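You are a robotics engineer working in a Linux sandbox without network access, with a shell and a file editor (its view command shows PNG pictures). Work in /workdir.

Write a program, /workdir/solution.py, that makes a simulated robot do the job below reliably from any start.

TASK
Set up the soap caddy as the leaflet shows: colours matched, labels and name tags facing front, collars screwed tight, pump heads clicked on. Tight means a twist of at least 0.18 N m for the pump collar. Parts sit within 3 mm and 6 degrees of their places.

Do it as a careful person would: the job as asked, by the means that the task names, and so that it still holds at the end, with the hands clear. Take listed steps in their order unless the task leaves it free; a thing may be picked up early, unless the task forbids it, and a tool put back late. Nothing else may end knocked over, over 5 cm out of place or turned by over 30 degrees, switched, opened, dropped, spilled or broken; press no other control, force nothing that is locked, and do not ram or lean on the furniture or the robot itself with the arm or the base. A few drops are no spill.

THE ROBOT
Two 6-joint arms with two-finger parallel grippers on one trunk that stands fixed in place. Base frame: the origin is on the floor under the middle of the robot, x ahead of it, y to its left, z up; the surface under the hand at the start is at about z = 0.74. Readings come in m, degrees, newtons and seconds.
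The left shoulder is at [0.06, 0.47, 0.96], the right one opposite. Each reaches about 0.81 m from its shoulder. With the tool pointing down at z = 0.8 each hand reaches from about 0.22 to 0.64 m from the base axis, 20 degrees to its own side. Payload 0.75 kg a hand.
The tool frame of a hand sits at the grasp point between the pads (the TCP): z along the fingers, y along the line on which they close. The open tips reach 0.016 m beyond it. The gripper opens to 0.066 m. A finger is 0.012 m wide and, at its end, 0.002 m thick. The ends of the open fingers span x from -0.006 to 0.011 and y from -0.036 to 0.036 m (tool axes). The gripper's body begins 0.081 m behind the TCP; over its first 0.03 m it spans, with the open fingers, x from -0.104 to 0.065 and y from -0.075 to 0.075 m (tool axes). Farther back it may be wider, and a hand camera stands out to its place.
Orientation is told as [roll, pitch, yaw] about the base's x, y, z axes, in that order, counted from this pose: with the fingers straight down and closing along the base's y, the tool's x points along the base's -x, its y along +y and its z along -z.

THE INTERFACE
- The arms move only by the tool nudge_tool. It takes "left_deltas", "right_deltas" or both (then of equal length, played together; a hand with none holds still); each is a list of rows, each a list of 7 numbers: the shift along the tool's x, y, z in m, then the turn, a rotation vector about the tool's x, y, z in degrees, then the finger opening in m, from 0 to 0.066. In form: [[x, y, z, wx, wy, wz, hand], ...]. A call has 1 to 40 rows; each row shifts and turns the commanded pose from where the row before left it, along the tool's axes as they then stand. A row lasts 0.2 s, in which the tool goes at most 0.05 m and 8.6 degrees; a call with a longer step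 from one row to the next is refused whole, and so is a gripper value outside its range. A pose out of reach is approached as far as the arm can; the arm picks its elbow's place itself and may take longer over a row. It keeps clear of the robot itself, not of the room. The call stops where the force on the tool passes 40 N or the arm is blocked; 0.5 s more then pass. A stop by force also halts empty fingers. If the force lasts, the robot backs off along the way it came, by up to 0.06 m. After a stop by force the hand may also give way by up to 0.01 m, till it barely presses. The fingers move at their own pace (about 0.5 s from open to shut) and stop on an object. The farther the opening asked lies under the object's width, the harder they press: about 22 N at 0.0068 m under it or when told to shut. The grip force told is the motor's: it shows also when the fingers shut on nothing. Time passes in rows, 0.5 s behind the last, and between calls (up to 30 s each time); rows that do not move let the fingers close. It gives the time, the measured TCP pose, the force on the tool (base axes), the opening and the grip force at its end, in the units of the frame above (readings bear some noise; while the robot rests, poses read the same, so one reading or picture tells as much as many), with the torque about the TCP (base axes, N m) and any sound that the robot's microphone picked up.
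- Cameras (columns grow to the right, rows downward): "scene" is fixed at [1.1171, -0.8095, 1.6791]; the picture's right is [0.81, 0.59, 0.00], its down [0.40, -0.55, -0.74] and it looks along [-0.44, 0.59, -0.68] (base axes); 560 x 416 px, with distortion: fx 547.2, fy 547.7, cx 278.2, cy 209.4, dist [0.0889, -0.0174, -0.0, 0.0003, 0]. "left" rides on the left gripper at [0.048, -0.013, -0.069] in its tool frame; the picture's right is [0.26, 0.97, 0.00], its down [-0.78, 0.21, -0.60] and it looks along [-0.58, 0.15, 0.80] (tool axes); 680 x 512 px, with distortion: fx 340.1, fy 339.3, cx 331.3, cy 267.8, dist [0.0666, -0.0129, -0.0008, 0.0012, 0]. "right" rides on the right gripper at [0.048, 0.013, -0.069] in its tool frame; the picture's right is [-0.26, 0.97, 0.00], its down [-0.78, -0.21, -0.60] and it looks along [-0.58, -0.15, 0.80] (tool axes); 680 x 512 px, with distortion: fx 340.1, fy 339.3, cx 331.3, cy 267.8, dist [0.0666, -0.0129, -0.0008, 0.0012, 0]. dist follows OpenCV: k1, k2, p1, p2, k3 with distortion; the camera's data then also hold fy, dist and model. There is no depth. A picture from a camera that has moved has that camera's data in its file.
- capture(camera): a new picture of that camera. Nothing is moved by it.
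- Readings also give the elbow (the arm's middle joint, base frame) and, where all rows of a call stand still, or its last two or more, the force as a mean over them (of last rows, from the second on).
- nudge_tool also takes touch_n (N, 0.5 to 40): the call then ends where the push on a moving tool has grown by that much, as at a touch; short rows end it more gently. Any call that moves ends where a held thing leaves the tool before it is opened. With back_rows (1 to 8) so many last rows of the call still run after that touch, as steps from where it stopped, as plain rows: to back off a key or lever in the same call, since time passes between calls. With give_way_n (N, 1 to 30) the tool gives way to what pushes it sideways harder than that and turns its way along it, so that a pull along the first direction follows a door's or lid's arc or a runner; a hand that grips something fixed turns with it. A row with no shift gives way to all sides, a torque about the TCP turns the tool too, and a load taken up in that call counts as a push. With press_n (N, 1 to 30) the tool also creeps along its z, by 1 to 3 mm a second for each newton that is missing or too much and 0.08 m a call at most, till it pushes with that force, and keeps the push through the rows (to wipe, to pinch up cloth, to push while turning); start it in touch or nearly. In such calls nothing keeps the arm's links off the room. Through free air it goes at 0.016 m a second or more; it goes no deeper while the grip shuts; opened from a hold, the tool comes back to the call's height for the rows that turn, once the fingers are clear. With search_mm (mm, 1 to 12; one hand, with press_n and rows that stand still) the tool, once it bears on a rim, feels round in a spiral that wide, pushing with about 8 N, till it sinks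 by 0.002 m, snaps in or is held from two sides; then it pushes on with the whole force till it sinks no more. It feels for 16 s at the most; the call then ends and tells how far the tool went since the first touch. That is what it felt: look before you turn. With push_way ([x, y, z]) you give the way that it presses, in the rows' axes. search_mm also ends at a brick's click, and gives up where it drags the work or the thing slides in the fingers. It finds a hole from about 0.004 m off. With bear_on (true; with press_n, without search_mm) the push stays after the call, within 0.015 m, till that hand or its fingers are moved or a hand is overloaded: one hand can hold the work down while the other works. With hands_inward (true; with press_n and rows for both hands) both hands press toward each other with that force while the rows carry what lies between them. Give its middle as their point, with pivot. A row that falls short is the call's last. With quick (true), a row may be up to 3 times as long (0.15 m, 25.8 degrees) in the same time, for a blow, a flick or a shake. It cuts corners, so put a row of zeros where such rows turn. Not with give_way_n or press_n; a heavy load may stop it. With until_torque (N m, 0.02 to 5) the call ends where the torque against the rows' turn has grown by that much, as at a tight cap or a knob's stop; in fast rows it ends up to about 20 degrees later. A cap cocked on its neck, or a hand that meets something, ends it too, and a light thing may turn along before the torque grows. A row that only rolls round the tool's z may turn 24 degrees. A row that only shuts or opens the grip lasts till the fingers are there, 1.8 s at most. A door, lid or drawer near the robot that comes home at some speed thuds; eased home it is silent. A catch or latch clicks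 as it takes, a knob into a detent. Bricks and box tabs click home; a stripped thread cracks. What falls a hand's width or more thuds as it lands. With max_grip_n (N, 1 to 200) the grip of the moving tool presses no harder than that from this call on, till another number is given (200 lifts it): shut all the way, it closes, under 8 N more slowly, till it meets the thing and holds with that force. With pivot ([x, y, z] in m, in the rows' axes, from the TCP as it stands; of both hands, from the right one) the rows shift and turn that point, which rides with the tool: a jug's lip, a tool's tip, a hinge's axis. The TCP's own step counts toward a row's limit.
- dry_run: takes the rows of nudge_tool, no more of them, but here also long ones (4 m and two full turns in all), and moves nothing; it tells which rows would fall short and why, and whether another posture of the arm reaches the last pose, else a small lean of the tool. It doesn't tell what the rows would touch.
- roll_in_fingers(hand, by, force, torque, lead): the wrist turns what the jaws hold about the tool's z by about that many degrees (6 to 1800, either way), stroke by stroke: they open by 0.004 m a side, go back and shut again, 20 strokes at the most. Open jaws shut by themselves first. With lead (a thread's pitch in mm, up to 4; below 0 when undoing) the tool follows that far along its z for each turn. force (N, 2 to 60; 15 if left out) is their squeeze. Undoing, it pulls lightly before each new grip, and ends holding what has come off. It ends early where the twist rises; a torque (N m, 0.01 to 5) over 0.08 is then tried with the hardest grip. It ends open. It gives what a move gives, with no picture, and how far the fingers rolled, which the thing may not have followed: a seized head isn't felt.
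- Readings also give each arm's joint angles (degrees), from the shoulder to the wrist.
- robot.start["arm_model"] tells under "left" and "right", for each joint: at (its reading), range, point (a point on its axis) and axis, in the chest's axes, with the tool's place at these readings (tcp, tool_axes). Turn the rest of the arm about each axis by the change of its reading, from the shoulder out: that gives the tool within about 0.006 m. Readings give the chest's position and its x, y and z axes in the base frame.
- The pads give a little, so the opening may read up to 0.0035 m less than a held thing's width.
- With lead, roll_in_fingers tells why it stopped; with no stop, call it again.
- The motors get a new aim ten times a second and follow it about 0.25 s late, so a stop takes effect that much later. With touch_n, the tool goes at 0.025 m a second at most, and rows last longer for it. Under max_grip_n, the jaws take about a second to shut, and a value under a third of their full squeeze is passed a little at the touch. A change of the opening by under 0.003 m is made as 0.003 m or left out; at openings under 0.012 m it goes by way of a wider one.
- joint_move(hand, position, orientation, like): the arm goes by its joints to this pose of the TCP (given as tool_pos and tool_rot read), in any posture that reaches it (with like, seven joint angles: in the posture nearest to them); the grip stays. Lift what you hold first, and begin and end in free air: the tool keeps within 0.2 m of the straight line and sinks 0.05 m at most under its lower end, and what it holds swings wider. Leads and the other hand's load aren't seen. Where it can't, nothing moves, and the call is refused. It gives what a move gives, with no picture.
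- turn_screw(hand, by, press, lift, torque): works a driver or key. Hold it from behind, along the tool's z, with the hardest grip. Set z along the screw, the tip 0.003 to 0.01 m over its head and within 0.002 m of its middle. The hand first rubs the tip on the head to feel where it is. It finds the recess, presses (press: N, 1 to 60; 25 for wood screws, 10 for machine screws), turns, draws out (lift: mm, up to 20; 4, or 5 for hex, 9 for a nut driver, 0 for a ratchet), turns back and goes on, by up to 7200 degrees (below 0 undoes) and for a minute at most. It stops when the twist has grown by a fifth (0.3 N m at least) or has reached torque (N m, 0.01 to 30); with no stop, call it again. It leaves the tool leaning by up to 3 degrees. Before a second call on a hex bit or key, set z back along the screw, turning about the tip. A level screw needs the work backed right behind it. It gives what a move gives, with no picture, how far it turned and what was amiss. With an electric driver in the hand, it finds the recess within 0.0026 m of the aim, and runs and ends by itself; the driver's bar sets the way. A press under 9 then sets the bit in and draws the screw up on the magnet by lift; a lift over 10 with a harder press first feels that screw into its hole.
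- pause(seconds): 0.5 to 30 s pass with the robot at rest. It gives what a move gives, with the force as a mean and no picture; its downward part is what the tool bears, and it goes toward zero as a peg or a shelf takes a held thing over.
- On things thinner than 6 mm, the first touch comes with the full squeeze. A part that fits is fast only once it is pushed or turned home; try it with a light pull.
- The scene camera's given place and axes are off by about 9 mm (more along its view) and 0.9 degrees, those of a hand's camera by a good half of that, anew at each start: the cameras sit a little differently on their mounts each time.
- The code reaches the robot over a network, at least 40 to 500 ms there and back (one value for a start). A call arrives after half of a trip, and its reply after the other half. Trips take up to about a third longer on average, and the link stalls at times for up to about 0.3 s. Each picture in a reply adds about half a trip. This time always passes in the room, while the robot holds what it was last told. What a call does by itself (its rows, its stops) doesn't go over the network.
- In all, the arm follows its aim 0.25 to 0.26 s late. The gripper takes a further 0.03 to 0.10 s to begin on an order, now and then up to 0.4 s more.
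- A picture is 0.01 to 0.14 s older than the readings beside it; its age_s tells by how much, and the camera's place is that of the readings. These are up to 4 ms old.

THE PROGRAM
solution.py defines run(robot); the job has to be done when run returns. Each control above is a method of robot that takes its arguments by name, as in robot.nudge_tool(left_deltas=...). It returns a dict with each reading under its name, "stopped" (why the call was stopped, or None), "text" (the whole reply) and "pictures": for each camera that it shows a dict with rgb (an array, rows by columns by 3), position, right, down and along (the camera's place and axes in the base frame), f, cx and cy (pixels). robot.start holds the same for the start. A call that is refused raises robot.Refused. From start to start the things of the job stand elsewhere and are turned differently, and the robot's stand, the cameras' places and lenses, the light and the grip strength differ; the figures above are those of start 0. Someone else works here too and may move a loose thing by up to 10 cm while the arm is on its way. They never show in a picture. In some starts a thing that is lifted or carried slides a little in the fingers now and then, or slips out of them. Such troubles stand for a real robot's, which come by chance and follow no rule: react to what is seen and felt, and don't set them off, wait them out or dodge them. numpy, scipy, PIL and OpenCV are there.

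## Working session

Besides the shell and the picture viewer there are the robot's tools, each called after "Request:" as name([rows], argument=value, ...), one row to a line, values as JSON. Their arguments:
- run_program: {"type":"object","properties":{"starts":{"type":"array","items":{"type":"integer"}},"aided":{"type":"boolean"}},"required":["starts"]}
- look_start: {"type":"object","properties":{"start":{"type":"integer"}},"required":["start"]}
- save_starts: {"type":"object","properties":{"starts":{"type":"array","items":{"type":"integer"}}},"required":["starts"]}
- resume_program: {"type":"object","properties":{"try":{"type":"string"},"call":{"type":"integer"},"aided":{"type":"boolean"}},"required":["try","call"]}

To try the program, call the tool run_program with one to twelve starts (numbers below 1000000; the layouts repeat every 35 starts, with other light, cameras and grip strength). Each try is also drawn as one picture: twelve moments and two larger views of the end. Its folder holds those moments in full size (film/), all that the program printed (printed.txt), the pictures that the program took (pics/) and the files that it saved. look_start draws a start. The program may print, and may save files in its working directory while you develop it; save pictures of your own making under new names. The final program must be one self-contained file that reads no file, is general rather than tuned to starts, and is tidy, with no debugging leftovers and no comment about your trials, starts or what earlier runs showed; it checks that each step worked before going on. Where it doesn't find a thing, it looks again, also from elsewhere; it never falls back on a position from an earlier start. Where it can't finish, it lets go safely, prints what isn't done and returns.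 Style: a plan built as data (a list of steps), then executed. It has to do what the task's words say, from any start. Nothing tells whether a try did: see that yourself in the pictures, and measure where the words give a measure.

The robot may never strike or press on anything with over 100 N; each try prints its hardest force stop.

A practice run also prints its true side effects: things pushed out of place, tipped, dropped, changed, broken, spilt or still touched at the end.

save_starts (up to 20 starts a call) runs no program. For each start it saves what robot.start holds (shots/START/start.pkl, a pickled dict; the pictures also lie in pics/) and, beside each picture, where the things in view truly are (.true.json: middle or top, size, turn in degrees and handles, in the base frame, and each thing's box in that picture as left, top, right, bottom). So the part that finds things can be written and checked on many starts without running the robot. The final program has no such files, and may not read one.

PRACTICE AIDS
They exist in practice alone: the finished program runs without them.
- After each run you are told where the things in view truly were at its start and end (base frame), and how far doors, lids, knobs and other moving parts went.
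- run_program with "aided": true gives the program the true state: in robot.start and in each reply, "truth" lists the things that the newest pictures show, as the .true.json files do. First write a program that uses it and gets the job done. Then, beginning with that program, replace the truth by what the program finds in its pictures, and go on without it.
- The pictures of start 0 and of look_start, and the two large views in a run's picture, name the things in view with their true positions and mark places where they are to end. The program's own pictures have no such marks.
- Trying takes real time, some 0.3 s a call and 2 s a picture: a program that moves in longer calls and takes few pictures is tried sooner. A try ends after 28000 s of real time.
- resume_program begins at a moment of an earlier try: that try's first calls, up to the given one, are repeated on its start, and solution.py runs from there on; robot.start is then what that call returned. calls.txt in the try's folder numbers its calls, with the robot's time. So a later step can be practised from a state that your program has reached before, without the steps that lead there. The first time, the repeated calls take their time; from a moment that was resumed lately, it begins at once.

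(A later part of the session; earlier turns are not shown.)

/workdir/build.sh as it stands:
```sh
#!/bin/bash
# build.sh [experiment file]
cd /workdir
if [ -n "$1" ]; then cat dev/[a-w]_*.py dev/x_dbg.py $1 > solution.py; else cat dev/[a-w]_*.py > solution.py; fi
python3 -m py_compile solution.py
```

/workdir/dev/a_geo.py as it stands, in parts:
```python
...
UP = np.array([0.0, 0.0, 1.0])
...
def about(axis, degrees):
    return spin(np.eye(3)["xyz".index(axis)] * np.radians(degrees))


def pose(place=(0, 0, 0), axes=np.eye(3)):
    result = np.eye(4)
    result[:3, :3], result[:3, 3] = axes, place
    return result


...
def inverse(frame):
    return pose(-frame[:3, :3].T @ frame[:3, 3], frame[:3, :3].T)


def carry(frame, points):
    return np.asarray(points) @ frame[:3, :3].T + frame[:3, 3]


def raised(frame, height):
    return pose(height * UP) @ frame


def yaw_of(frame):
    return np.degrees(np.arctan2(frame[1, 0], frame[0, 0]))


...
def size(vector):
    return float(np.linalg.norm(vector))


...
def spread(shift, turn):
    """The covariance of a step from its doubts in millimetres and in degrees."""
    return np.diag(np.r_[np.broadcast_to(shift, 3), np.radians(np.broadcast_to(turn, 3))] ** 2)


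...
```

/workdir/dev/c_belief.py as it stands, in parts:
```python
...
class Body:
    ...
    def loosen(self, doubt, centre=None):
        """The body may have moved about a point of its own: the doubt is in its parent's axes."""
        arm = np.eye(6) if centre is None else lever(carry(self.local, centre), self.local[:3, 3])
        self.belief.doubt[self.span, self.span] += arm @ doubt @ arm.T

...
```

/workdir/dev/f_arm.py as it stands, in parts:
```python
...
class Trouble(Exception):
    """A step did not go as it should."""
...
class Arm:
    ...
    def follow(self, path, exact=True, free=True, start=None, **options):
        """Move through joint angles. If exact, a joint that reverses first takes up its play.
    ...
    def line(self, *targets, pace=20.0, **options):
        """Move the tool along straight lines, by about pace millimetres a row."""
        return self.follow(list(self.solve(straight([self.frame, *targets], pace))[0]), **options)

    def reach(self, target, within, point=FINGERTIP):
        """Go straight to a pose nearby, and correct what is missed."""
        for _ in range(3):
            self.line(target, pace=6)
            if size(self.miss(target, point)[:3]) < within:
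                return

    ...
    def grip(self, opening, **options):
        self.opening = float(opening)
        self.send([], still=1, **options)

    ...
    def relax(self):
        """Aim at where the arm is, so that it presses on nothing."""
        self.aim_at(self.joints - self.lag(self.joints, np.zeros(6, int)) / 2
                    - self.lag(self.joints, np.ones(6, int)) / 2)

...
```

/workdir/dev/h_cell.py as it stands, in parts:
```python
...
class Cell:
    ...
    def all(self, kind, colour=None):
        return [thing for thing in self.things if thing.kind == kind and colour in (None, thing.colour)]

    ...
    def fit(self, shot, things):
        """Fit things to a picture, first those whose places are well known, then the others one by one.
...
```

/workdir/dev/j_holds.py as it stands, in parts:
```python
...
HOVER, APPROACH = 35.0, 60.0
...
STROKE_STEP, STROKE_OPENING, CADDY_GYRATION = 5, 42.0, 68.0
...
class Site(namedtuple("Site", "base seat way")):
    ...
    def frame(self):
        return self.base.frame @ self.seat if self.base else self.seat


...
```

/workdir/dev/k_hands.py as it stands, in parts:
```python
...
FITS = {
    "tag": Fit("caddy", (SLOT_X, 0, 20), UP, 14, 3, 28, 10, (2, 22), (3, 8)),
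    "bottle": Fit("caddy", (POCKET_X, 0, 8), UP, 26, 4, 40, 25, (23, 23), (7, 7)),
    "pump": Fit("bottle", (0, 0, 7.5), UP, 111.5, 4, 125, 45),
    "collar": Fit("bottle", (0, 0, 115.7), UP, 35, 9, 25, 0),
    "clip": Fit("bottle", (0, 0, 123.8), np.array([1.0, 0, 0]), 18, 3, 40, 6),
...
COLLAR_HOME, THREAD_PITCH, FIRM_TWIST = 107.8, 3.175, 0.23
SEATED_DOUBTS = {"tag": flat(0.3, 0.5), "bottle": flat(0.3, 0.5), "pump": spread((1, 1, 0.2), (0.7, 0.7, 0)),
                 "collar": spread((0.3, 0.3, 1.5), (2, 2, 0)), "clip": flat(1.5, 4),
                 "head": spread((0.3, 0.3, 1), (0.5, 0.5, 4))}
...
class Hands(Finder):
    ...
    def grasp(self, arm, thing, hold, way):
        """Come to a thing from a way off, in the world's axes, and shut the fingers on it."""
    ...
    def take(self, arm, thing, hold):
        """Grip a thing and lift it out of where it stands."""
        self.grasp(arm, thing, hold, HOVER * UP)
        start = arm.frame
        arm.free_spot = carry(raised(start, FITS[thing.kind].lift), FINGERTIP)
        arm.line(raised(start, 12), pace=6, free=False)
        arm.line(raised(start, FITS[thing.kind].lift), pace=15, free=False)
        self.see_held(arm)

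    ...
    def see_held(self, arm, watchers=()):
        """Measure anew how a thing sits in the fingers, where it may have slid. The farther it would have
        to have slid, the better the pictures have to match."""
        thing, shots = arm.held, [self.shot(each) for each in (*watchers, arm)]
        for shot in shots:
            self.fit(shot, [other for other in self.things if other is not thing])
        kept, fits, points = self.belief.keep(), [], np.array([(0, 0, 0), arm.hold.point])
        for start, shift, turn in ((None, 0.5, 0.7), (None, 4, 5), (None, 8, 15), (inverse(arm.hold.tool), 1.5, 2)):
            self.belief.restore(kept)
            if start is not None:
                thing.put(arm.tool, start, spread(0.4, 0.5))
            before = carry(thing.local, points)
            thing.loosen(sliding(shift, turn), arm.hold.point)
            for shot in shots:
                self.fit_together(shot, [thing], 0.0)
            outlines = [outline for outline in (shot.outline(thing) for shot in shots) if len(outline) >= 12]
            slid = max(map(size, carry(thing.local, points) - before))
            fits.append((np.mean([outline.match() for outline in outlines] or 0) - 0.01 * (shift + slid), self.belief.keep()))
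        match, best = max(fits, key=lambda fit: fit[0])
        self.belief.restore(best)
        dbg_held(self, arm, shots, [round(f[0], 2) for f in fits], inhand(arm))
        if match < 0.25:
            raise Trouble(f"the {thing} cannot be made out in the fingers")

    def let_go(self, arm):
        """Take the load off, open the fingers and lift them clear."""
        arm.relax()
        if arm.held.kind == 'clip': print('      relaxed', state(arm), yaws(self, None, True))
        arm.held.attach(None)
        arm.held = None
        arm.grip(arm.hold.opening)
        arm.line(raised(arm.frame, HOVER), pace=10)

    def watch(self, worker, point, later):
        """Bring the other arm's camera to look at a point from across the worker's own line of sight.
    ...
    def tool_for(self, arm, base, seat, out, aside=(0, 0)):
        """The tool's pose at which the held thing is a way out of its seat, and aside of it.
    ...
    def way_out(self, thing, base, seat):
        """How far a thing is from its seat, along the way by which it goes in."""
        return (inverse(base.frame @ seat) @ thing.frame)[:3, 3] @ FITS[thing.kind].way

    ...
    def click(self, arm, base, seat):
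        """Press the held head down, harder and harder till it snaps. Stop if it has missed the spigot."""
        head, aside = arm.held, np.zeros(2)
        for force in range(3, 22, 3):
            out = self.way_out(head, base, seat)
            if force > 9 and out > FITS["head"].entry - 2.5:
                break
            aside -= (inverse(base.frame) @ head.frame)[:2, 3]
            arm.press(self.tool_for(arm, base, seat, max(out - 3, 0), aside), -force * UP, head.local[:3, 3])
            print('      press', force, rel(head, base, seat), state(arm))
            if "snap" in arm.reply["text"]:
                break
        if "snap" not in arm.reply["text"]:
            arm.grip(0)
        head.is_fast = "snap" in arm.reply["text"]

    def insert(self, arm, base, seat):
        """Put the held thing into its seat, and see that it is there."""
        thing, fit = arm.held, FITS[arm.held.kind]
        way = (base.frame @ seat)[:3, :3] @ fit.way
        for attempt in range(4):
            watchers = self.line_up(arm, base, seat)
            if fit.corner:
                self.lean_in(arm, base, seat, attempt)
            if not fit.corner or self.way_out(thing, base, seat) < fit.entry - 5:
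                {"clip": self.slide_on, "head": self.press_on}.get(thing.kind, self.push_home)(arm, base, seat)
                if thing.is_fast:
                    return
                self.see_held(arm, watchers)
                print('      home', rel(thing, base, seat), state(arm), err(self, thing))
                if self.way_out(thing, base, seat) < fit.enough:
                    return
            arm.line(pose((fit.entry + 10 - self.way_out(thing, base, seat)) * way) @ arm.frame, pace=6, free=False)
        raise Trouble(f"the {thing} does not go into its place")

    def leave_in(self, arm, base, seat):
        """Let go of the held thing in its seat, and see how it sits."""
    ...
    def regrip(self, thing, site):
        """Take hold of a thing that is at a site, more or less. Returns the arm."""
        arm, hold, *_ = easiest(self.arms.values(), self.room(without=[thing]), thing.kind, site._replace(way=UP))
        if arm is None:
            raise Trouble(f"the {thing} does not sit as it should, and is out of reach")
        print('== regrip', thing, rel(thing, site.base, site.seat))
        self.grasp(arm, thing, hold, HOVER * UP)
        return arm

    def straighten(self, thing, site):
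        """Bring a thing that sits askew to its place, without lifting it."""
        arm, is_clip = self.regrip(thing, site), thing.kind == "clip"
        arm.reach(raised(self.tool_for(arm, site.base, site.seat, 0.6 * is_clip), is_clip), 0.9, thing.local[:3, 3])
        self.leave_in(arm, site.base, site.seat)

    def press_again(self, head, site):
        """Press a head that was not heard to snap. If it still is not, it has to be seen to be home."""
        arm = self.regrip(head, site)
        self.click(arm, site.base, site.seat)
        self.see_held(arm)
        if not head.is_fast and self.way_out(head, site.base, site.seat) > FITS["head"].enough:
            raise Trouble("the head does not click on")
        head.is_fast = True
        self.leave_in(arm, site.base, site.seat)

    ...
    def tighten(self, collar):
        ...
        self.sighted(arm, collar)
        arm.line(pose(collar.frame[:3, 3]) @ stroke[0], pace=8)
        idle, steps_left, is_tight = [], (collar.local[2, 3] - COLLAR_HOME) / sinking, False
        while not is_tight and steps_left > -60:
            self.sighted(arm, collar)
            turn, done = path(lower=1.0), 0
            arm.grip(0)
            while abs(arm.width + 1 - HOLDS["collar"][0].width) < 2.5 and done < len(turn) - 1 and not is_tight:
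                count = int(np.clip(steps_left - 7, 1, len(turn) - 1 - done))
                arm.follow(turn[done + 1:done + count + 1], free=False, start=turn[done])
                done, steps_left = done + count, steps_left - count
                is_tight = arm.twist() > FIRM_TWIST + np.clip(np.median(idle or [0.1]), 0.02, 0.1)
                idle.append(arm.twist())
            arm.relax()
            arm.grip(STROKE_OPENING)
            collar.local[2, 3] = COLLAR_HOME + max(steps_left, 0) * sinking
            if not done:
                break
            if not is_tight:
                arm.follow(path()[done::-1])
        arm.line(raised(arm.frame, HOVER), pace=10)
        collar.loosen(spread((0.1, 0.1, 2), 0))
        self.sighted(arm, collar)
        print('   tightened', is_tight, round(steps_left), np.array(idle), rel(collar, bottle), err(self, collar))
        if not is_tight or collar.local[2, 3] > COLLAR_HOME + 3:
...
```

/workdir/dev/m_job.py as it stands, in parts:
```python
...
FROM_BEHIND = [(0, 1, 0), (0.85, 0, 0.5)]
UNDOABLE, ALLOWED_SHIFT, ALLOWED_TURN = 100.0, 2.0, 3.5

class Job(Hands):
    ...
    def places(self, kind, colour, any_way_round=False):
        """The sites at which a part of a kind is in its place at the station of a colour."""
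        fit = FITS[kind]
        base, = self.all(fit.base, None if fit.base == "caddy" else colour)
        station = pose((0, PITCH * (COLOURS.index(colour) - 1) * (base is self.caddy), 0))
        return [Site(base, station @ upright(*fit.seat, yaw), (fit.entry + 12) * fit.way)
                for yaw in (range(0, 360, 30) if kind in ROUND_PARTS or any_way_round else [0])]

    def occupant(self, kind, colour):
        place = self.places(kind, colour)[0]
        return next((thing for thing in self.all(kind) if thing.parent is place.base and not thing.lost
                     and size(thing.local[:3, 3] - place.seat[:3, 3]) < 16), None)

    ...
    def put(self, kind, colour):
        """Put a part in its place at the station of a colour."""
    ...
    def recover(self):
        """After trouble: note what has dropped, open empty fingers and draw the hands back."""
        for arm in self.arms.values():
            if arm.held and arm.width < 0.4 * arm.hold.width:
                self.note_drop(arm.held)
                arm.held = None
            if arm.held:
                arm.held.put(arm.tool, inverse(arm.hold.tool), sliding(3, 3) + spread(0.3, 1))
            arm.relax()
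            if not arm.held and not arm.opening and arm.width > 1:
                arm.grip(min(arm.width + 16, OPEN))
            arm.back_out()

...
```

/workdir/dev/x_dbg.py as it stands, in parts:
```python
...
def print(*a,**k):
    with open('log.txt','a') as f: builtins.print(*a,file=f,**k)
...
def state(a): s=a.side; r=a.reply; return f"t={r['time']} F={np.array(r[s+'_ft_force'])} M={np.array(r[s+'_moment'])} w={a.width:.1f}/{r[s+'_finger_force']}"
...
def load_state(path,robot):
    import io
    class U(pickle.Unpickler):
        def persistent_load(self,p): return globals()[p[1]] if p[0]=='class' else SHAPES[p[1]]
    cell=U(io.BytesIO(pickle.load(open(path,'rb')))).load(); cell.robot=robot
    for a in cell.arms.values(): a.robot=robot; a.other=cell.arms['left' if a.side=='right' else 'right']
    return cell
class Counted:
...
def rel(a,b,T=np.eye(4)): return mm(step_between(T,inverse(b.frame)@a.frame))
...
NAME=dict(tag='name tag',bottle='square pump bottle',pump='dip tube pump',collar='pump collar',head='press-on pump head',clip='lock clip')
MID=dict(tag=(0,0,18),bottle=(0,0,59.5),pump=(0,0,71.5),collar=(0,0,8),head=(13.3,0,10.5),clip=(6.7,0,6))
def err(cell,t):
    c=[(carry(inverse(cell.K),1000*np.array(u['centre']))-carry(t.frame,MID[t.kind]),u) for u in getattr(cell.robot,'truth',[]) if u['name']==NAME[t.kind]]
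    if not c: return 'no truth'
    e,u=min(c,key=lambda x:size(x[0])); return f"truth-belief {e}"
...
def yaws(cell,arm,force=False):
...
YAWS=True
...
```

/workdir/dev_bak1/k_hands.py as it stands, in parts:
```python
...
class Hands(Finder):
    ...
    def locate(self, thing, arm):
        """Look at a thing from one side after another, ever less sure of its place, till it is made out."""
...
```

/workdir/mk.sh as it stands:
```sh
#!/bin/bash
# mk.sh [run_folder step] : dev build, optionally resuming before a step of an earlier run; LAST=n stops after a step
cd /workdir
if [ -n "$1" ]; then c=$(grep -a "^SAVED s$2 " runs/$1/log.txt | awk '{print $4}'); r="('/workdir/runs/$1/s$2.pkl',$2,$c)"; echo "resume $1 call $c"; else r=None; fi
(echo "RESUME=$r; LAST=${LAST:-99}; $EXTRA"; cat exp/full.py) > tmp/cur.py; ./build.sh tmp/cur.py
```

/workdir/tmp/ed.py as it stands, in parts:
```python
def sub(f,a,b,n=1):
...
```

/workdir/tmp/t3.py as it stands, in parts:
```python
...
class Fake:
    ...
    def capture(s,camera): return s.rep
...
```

```bash
cd /workdir/tmp; cat ed.py; python3 - <<'E'
from ed import *
K='../dev/k_hands.py'
sub(K,'''        if match < 0.25:
            raise Trouble(f"the {thing} cannot be made out in the fingers")
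''','''        if match < 0.25 and not thing.is_fast:
            raise Trouble(f"the {thing} cannot be made out in the fingers")

    def see_home(self, arm, base, seat, watchers):
        """See how the held thing sits in its seat. A bottle that is let go leaning rocks and throws its clip off,
        so the hand at a clip or a head moves till the bottle stands upright and the clip is all the way on."""
        thing, way = arm.held, (base.frame @ seat)[:3, :3] @ FITS[arm.held.kind].way
        if thing.kind not in ("clip", "head"):
            return self.see_held(arm, watchers)
        for tries_left in (3, 2, 1, 0):
            arm.relax()
            standing = base.local
            base.loosen(spread(0, (0.7, 0.7, 0)))
            try:
                self.see_held(arm, watchers)
                shift, out = -seat[2, 3] * base.frame[:3, 2] * (1, 1, 0), self.way_out(thing, base, seat)
                if thing.kind == "clip" and out < 6:
                    shift -= max(out - 0.5, 0) * way + max((thing.frame - base.frame @ seat)[2, 3] - 1.5, 0) * UP
                print('      ease', -seat[2, 3] * base.frame[:2, 2], rel(thing, base, seat), shift, fine(self, base))
            finally:
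                base.put(self.caddy, standing, SEATED_DOUBTS["bottle"])
            if size(shift) < 1 or not tries_left:
                return
            arm.line(pose(shift) @ arm.frame, pace=3)
''')
sub(K,'''        """Take the load off, open the fingers and lift them clear."""
        arm.relax()
        if arm.held.kind == 'clip': print('      relaxed', state(arm), yaws(self, None, True))
''','''        """Take the load off, open the fingers and lift them clear."""
        arm.relax()
        if arm.held.kind in ('clip', 'head'): print('      relaxed', state(arm), fine(self, arm.held))
''')
sub(K,'''                if thing.is_fast:
                    return
                self.see_held(arm, watchers)
                print('      home', rel(thing, base, seat), state(arm), err(self, thing))
                if self.way_out(thing, base, seat) < fit.enough:
''','''                self.see_home(arm, base, seat, watchers)
                print('      home', rel(thing, base, seat), state(arm), err(self, thing))
                if thing.is_fast or self.way_out(thing, base, seat) < fit.enough:
''')
sub(K,'''        """Take hold of a thing that is at a site, more or less. Returns the arm."""
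''','''        """Take hold of a thing that is at a site, more or less. Returns the arm, and the arms that watch."""
''')
sub(K,'''        self.grasp(arm, thing, hold, HOVER * UP)
        return arm
''','''        self.grasp(arm, thing, hold, HOVER * UP)
        return arm, self.watch(arm, thing.frame[:3, 3], [arm.joints])
''')
sub(K,'''        arm, is_clip = self.regrip(thing, site), thing.kind == "clip"
''','''        (arm, watchers), is_clip = self.regrip(thing, site), thing.kind == "clip"
''')
sub(K,'''0.9, thing.local[:3, 3])
        self.leave_in(arm, site.base, site.seat)
''','''0.9, thing.local[:3, 3])
        self.see_home(arm, site.base, site.seat, watchers)
        self.leave_in(arm, site.base, site.seat)
''')
sub(K,'''        arm = self.regrip(head, site)
        self.click(arm, site.base, site.seat)
        self.see_held(arm)
''','''        arm, watchers = self.regrip(head, site)
        self.click(arm, site.base, site.seat)
        self.see_home(arm, site.base, site.seat, watchers)
''')
sub(K,'''            print('      press', force, rel(head, base, seat), state(arm))
''','''            print('      press', force, rel(head, base, seat), state(arm), fine(self, base) if force > 3 else '')
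''')
sub(K,'''                count = int(np.clip(steps_left - 7, 1, len(turn) - 1 - done))
                arm.follow(turn[done + 1:done + count + 1], free=False, start=turn[done])
                done, steps_left = done + count, steps_left - count
''','''                count = int(np.clip(steps_left - 10, 1, len(turn) - 1 - done))
                done, steps_left = done + count, steps_left - count
                collar.local[2, 3] = COLLAR_HOME + max(steps_left, 0) * sinking
                arm.follow(turn[done - count + 1:done + 1], free=False, start=turn[done - count])
''')
sub(K,'''            arm.grip(STROKE_OPENING)
            collar.local[2, 3] = COLLAR_HOME + max(steps_left, 0) * sinking
''','''            arm.grip(STROKE_OPENING)
''')
sub('../dev/m_job.py','''            if arm.held and arm.width < 0.4 * arm.hold.width:
''','''            if arm.held and (arm.held.is_fast or arm.width < 0.4 * arm.hold.width):
''')
open('../dev/x_dbg.py','a').write('''
def fine(cell,b):
    if not YAWS or not cell.robot.start.get('truth'): return ''
    old=cell.robot.truth; cell.robot.capture(camera='scene'); T=cell.robot.truth; cell.robot.truth=old
    P=[(carry(inverse(cell.K),1000*np.array(u['centre'])),u) for u in T]; B=[(p,u) for p,u in P if u['name']==NAME['bottle']]
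    if not B: return ''
    q,v=min(B,key=lambda x:size((x[0]-b.frame[:3,3])[:2])); out=[f"FINE B({q[0]:.1f},{q[1]:.1f} t{v['tilt']})"]
    for k in ('clip','head'):
        for p,u in P:
            if u['name']==NAME[k] and size((p-q)[:2])<35:
                d=p-about('z',u['yaw']-90-yaw_of(cell.K))@MID[k]-q+(0,0,59.5); out.append(f"{k[0]}({d[0]:.1f},{d[1]:.1f},{d[2]:.0f} y{u['yaw']-v['yaw']:.0f} t{u['tilt']})")
    return ' '.join(out).replace(' t0','')
''')
E
cd ..; cat > exp/e62.py <<'E'
def run(robot):
    robot=Counted(robot); robot.calls=816; cell=load_state('/workdir/runs/057_start170/s22.pkl',robot); robot.truth=robot.start.get('truth',[])
    clip,=cell.all('clip','purple'); site=cell.places('clip','purple')[0]; b=site.base
    cell.locate(clip)
    for out,dz,dy in [(-3.5,1.5,0),(3.5,3,0),(0,1.5,2.5),(-2,1.5,-2)]:
        print('TRIAL clip',out,dz,dy); arm,w=cell.regrip(clip,site)
        arm.reach(raised(cell.tool_for(arm,b,site.seat,out,(0,dy)),dz),0.9,clip.local[:3,3])
        cell.see_home(arm,b,site.seat,w); cell.leave_in(arm,b,site.seat); print('      after',fine(cell,b))
    cell.put('head','purple'); head=cell.occupant('head','purple'); site=cell.places('head','purple')[0]; print('      after',fine(cell,b))
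    for dx,dy in [(-3,0),(3,0),(0,3),(-2,-2),(-1.5,0)]:
        print('TRIAL head',dx,dy); arm,w=cell.regrip(head,site)
        arm.reach(cell.tool_for(arm,b,site.seat,0,(dx,dy)),0.9,head.local[:3,3])
        cell.see_home(arm,b,site.seat,w); cell.leave_in(arm,b,site.seat); print('      after',fine(cell,b))
E
./build.sh exp/e62.py
```

```text
def sub(f,a,b,n=1):
    p='/workdir/dev/'+f; s=open(p).read(); assert s.count(a)>=1,(f,a); assert n==0 or s.count(a)==1,('many',f,a); open(p,'w').write(s.replace(a,b))
def cut(f,a,b,new):
    """replace from marker a up to (not including) marker b"""
    p='/workdir/dev/'+f; s=open(p).read(); assert s.count(a)==1,(f,a,s.count(a)); i=s.index(a); j=len(s) if b is None else s.index(b,i+1); open(p,'w').write(s[:i]+new+s[j:])
```

Request:
resume_program(try="057_start170", call=816, aided=true)

```text
start 170: the program ran to its end; ended at 2058 s after 319 calls; force stops 0; side effects: none; picture: runs/061_start170/film.png
truly, at the start (base frame, m): square pump bottle middle [0.471, -0.143, 0.803], turned 97.0 degrees; name tag middle [0.568, -0.06, 0.762], turned 89.0 degrees; dip tube pump middle [0.459, 0.365, 0.819], turned 89.0 degrees; lock clip middle [0.647, -0.232, 0.75], turned 89.0 degrees; square pump bottle middle [0.473, -0.058, 0.803], turned 83.0 degrees; name tag middle [0.565, -0.23, 0.762], turned 89.0 degrees; dip tube pump middle [0.461, 0.437, 0.819], turned 89.0 degrees; lock clip middle [0.648, -0.147, 0.75], turned 89.0 degrees; square pump bottle middle [0.47, -0.228, 0.803], turned 93.0 degrees; name tag middle [0.566, -0.145, 0.762], turned 89.0 degrees; dip tube pump middle [0.462, 0.509, 0.819], turned 89.0 degrees; lock clip middle [0.65, -0.062, 0.75], turned 89.0 degrees;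 pump collar middle [0.556, 0.35, 0.752], turned 89.0 degrees; press-on pump head middle [0.649, 0.352, 0.754], turned 104.0 degrees; pump collar middle [0.558, 0.435, 0.752], turned 89.0 degrees; press-on pump head middle [0.651, 0.431, 0.754], turned 79.0 degrees
truly, at the end (base frame, m): square pump bottle middle [0.462, 0.076, 0.807], turned 88.0 degrees; name tag middle [0.507, 0.074, 0.778], turned 89.0 degrees; dip tube pump middle [0.463, 0.076, 0.827], turned -81.0 degrees; lock clip middle [0.646, -0.232, 0.75], turned 89.0 degrees; square pump bottle middle [0.464, 0.148, 0.807], turned 87.0 degrees; name tag middle [0.509, 0.146, 0.778], turned 89.0 degrees; dip tube pump middle [0.464, 0.148, 0.827], turned -153.0 degrees; lock clip middle [0.648, -0.147, 0.75], turned 89.0 degrees; square pump bottle middle [0.466, 0.219, 0.807], turned 89.0 degrees; name tag middle [0.51, 0.218, 0.778], turned 88.0 degrees; dip tube pump middle [0.465, 0.219, 0.827], turned -153.0 degrees; lock clip middle [0.472, 0.219, 0.878], turned 93.0 degrees; pump collar middle [0.462, 0.076, 0.864], turned 78.0 degrees; press-on pump head middle [0.479, 0.219, 0.896], turned 89.0 degrees; pump collar middle [0.464, 0.148, 0.864], turned 76.0 degrees; press-on pump head middle [0.651, 0.431, 0.754], turned 79.0 degrees
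```

```bash
cd /workdir; grep -a "TRIAL\|ease\|relaxed\|after\|TROUB\|press\|^== " runs/061_start170/log.txt | sed -E 's/\[ +/[/g; s/  +/ /g; s/t=.*w=[^ ]* //' | cut -c1-170
```

```text
TRIAL clip -3.5 1.5 0
== regrip purple clip [0.92 0.35 -0. -0. 0. 0.67]
 ease [3.1 -0.16] [-0.6 -0.08 1.09 0.08 1.73 0.14] [3.1 -0.16 -0. ] FINE B(-53.4,72.8 t1) c(-2.7,0.2,126 y-1)
 ease [-0. -0.14] [0.03 -0.47 2.56 0.39 0.95 -0.21] [-0. -0.14 -1.06] FINE B(-52.4,72.8) c(0.3,-0.8,128 y-1)
 ease [0.3 -0.19] [-0.5 -0.2 0.3 0.41 1.15 -0.04] [0.3 -0.19 -0. ] FINE B(-52.4,72.8) c(-0.7,0.2,124 y-1)
 relaxed FINE B(-52.4,72.8) c(-0.7,0.2,124 y-1)
 after FINE B(-52.4,72.8) c(-0.7,0.2,124 y-1)
TRIAL clip 3.5 3 0
== regrip purple clip [-0.26 -0.26 -0. -0. 0. 0.19]
 ease [0.19 -0.02] [4.3 -0.1 3.62 0.26 1.16 -0.22] [-3.61 -0.01 -2.14] FINE B(-52.4,72.8) c(4.3,0.3,128 y-1)
 ease [0.08 -0.39] [1.76 0.63 1.22 0.57 1.4 -0.32] [-1.18 -0.39 -0. ] FINE B(-52.4,72.8) c(1.3,1.3,124 y0)
 ease [0.05 -0.17] [1.13 -0.13 0.76 -0. 0.62 -0.18] [-0.58 -0.17 -0. ] FINE B(-52.4,72.8) c(1.3,0.3,126 y0)
 relaxed FINE B(-52.4,72.8) c(1.3,0.3,126 y0)
 after FINE B(-52.4,72.8) c(1.3,0.3,124 y0)
TRIAL clip 0 1.5 2.5
== regrip purple clip [1.32 0.1 -0. -0. 0. -0.19]
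 ease [0.1 -1.68] [-0.16 0.59 2.58 0.49 0.26 0.21] [0.1 -1.68 -1.07] FINE B(-52.4,73.8 t1) c(-0.7,1.1,126 y1 t1)
 ease [0.15 -0.01] [0.13 0.08 2.25 -0.37 0.77 0.1 ] [0.15 -0.01 -0.75] FINE B(-52.4,72.8) c(0.3,0.1,126 y1 t1)
 relaxed FINE B(-52.4,72.8) c(0.3,0.1,128 y1 t1)
 after FINE B(-52.4,72.8) c(0.3,0.1,124 y1)
TRIAL clip -2 1.5 -2
== regrip purple clip [0.29 -0.02 -0. -0. 0. 0.32]
 ease [2.09 0.42] [-0.33 -0.88 1.7 -0.25 1.05 -0.32] [2.09 0.42 -0.19] FINE B(-53.4,71.8 t1) c(-1.7,-0.9,126 y1)
 ease [0.26 0.03] [0.68 -0.68 2.53 0.24 0.87 -0.25] [0.08 0.03 -1.03] FINE B(-52.4,71.8) c(0.3,-0.9,128 y1)
 ease [0.27 0.04] [0.17 -0.08 1.63 0.36 1.12 -0.35] [0.27 0.04 -0.13] FINE B(-52.4,71.8) c(0.3,0.2,126 y0)
 relaxed FINE B(-52.4,71.8) c(0.3,0.2,126 y0)
 after FINE B(-52.4,71.8) c(-0.7,1.1,124 y1)
== head left lean 12 az 195 up w23.6 cost 0.09 [-53.1 72.11 145.01] passes 0
 press 3 [-0.51 -0.37 6.17 -0.01 -0. -0.28] 
 press 6 [-0.2 -0.49 4.66 -0.1 -0.34 -0.18] FINE B(-52.4,71.8) c(0.3,1.1,124 y0) h(-0.3,-0.5,142 y-1 t2)
 press 9 [-0.67 0.33 0.05 0.19 -0.05 -0.24] FINE B(-52.4,72.8) c(0.3,0.1,124 y1) h(-0.3,-0.5,138 y0 t2)
 ease [-0.35 0.48] [-0.38 -0.23 0.24 -0.03 -0.45 -0.66] [-0.35 0.48 -0. ] FINE B(-52.4,72.8) c(0.3,0.1,124 y1) h(-0.3,-0.5,137 y0 t2)
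 relaxed FINE B(-52.4,72.8) c(0.3,0.1,124 y1) h(-0.3,-0.5,137 y0 t2)
 after FINE B(-53.4,72.8) c(0.3,1.0,124 y2) h(-0.3,-0.5,138 y0 t1)
TRIAL head -3 0
== regrip head [-0.48 -0.15 0.87 0.13 -0.44 -0.44]
 ease [3. -0.37] [-0.8 0.05 0.32 1.1 2.3 -0.18] [3. -0.37 -0. ] FINE B(-54.4,72.8 t1) c(-1.7,-0.4,124 y5 t1) h(-2.3,0.4,138 y0)
 ease [1.42 -0.03] [-0.71 0.05 0.06 1.59 2.37 -0.17] [1.42 -0.03 -0. ] FINE B(-53.4,72.8 t1) c(-1.7,-0.4,124 y5 t1) h(-1.3,0.4,138 y0 t1)
 ease [1.4 -0.13] [-0.68 0.12 0.02 1.89 2.5 -0.18] [1.4 -0.13 -0. ] FINE B(-53.4,72.8 t1) c(-1.7,-0.4,124 y5 t1) h(-1.3,0.4,138 y0 t1)
 ease [-0.08 0.17] [-0.54 0.16 -0.22 1.95 2.05 -0.14] [-0.08 0.17 -0. ] FINE B(-52.4,72.8) c(-0.7,-0.4,124 y5) h(-0.3,0.5,137 y0 t1)
 relaxed FINE B(-52.4,72.8) c(-0.7,-0.4,124 y5) h(-0.3,0.5,137 y0 t1)
 after FINE B(-53.4,72.8) c(0.3,-0.3,124 y5) h(-0.3,-0.5,138 y0 t1)
TRIAL head 3 0
== regrip head [-0.18 0.01 0.17 0.15 0.15 -0.13]
 ease [-3.39 0.2 ] [-0.37 0.12 0.34 1.71 0.69 -0.12] [-3.39 0.2 -0. ] FINE B(-51.4,72.8 t1) c(1.3,-0.3,124 y5 t1) h(1.7,0.3,138 y1 t1)
 ease [-1.09 0.11] [-0.4 0.11 0.02 2.14 1.86 -0.05] [-1.09 0.11 -0. ] FINE B(-52.4,72.8 t1) c(0.3,-0.3,124 y5 t1) h(0.7,0.2,137 y1 t1)
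 ease [-0.04 0.11] [-0.44 0.08 -0.02 1.78 2.17 -0. ] [-0.04 0.11 -0. ] FINE B(-53.4,72.8) c(0.3,-0.3,124 y5) h(0.7,0.2,137 y1 t1)
 relaxed FINE B(-53.4,72.8) c(0.3,-0.3,124 y5) h(0.7,0.2,137 y1 t1)
 after FINE B(-52.4,72.8) c(-0.7,-0.4,124 y5) h(-1.3,-0.8,138 y1 t1)
TRIAL head 0 3
== regrip head [-0.19 -0.02 0.39 0.18 0.13 0.06]
 ease [-0.59 -1.9 ] [-0.43 0.12 0.27 1.55 0.4 -0.05] [-0.59 -1.9 -0. ] FINE B(-52.4,73.8 t1) c(-0.7,0.6,124 y5 t1) h(-0.3,1.2,138 y1)
 ease [0.19 -1.3 ] [-0.55 0.19 0.28 1.81 1.39 -0.02] [0.19 -1.3 -0. ] FINE B(-52.4,73.8 t1) c(-0.7,-0.4,124 y5 t1) h(-1.3,0.2,138 y1)
 ease [-0.23 -0.22] [-0.47 0.17 0.02 1.65 1.48 0.15] [-0.23 -0.22 -0. ] FINE B(-52.4,72.8) c(-0.7,-0.4,124 y5) h(-0.3,0.2,138 y1)
 relaxed FINE B(-52.4,72.8) c(-0.7,-0.4,124 y5) h(-0.3,0.2,138 y1)
 after FINE B(-52.4,72.8) c(-0.7,-0.4,124 y5) h(-0.3,-0.5,138 y0)
TRIAL head -2 -2
== regrip head [-0.15 0.01 0.43 0.18 0.03 -0.11]
 ease [1.61 1.84] [-0.43 0.07 0.27 0.39 1.72 0.15] [1.61 1.84 -0. ] FINE B(-53.4,71.8 t1) c(-0.7,-1.5,124 y5 t1) h(-1.3,-0.8,138 y0)
 ease [0.55 0.9 ] [-0.23 0.14 -0.23 1.17 1.81 0.35] [0.55 0.9 -0. ] FINE B(-52.4,71.8) c(-0.7,-0.5,124 y5) h(-0.3,0.2,137 y0)
 ease [0.04 0.98] [-0.29 0.29 -0.19 1.33 1.77 0.17] [0.04 0.98 -0. ] FINE B(-52.4,71.8) c(-0.7,-0.5,124 y5) h(-0.3,0.2,137 y0)
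 relaxed FINE B(-52.4,71.8) c(-0.7,-0.5,124 y5) h(-0.3,0.2,137 y0)
 after FINE B(-52.4,71.8) c(-0.7,-0.5,124 y5) h(-0.3,0.2,138 y0)
TRIAL head -1.5 0
== regrip head [-0.18 0.01 0.46 0.14 0.05 0.21]
 ease [1.33 0.04] [-0.2 0.07 -0.06 0.85 1.59 0.11] [1.33 0.04 -0. ] FINE B(-53.4,72.8) c(-0.7,-0.5,124 y5) h(-0.3,-0.8,138 y0)
 ease [-0.01 0.69] [-0.28 0.12 -0.05 0.99 1.65 0.01] [-0.01 0.69 -0. ] FINE B(-52.4,71.8) c(-0.7,-0.4,124 y4) h(-0.3,0.2,138 y0)
 relaxed FINE B(-52.4,71.8) c(-0.7,-0.4,124 y4) h(-0.3,0.2,138 y0)
 after FINE B(-52.4,71.8) c(-0.7,-0.4,124 y4) h(-0.3,0.2,138 y0)
```

```bash
cd /workdir; sed -i 's/UNDOABLE, ALLOWED_SHIFT, ALLOWED_TURN = 100.0, 2.0, 3.5/UNDOABLE, ALLOWED_SHIFT, ALLOWED_TURN = 100.0, 1.8, 3.0/' dev/m_job.py; ./mk.sh; rm -rf dev_bak6; cp -r dev dev_bak6; grep -al "slipped out\|left the tool\|thud" runs/0[45]*/log.txt
```

```text
runs/050_start103/log.txt
runs/050_start66/log.txt
runs/051_start103/log.txt
runs/054_start127/log.txt
runs/057_start149/log.txt
runs/057_start159/log.txt
```

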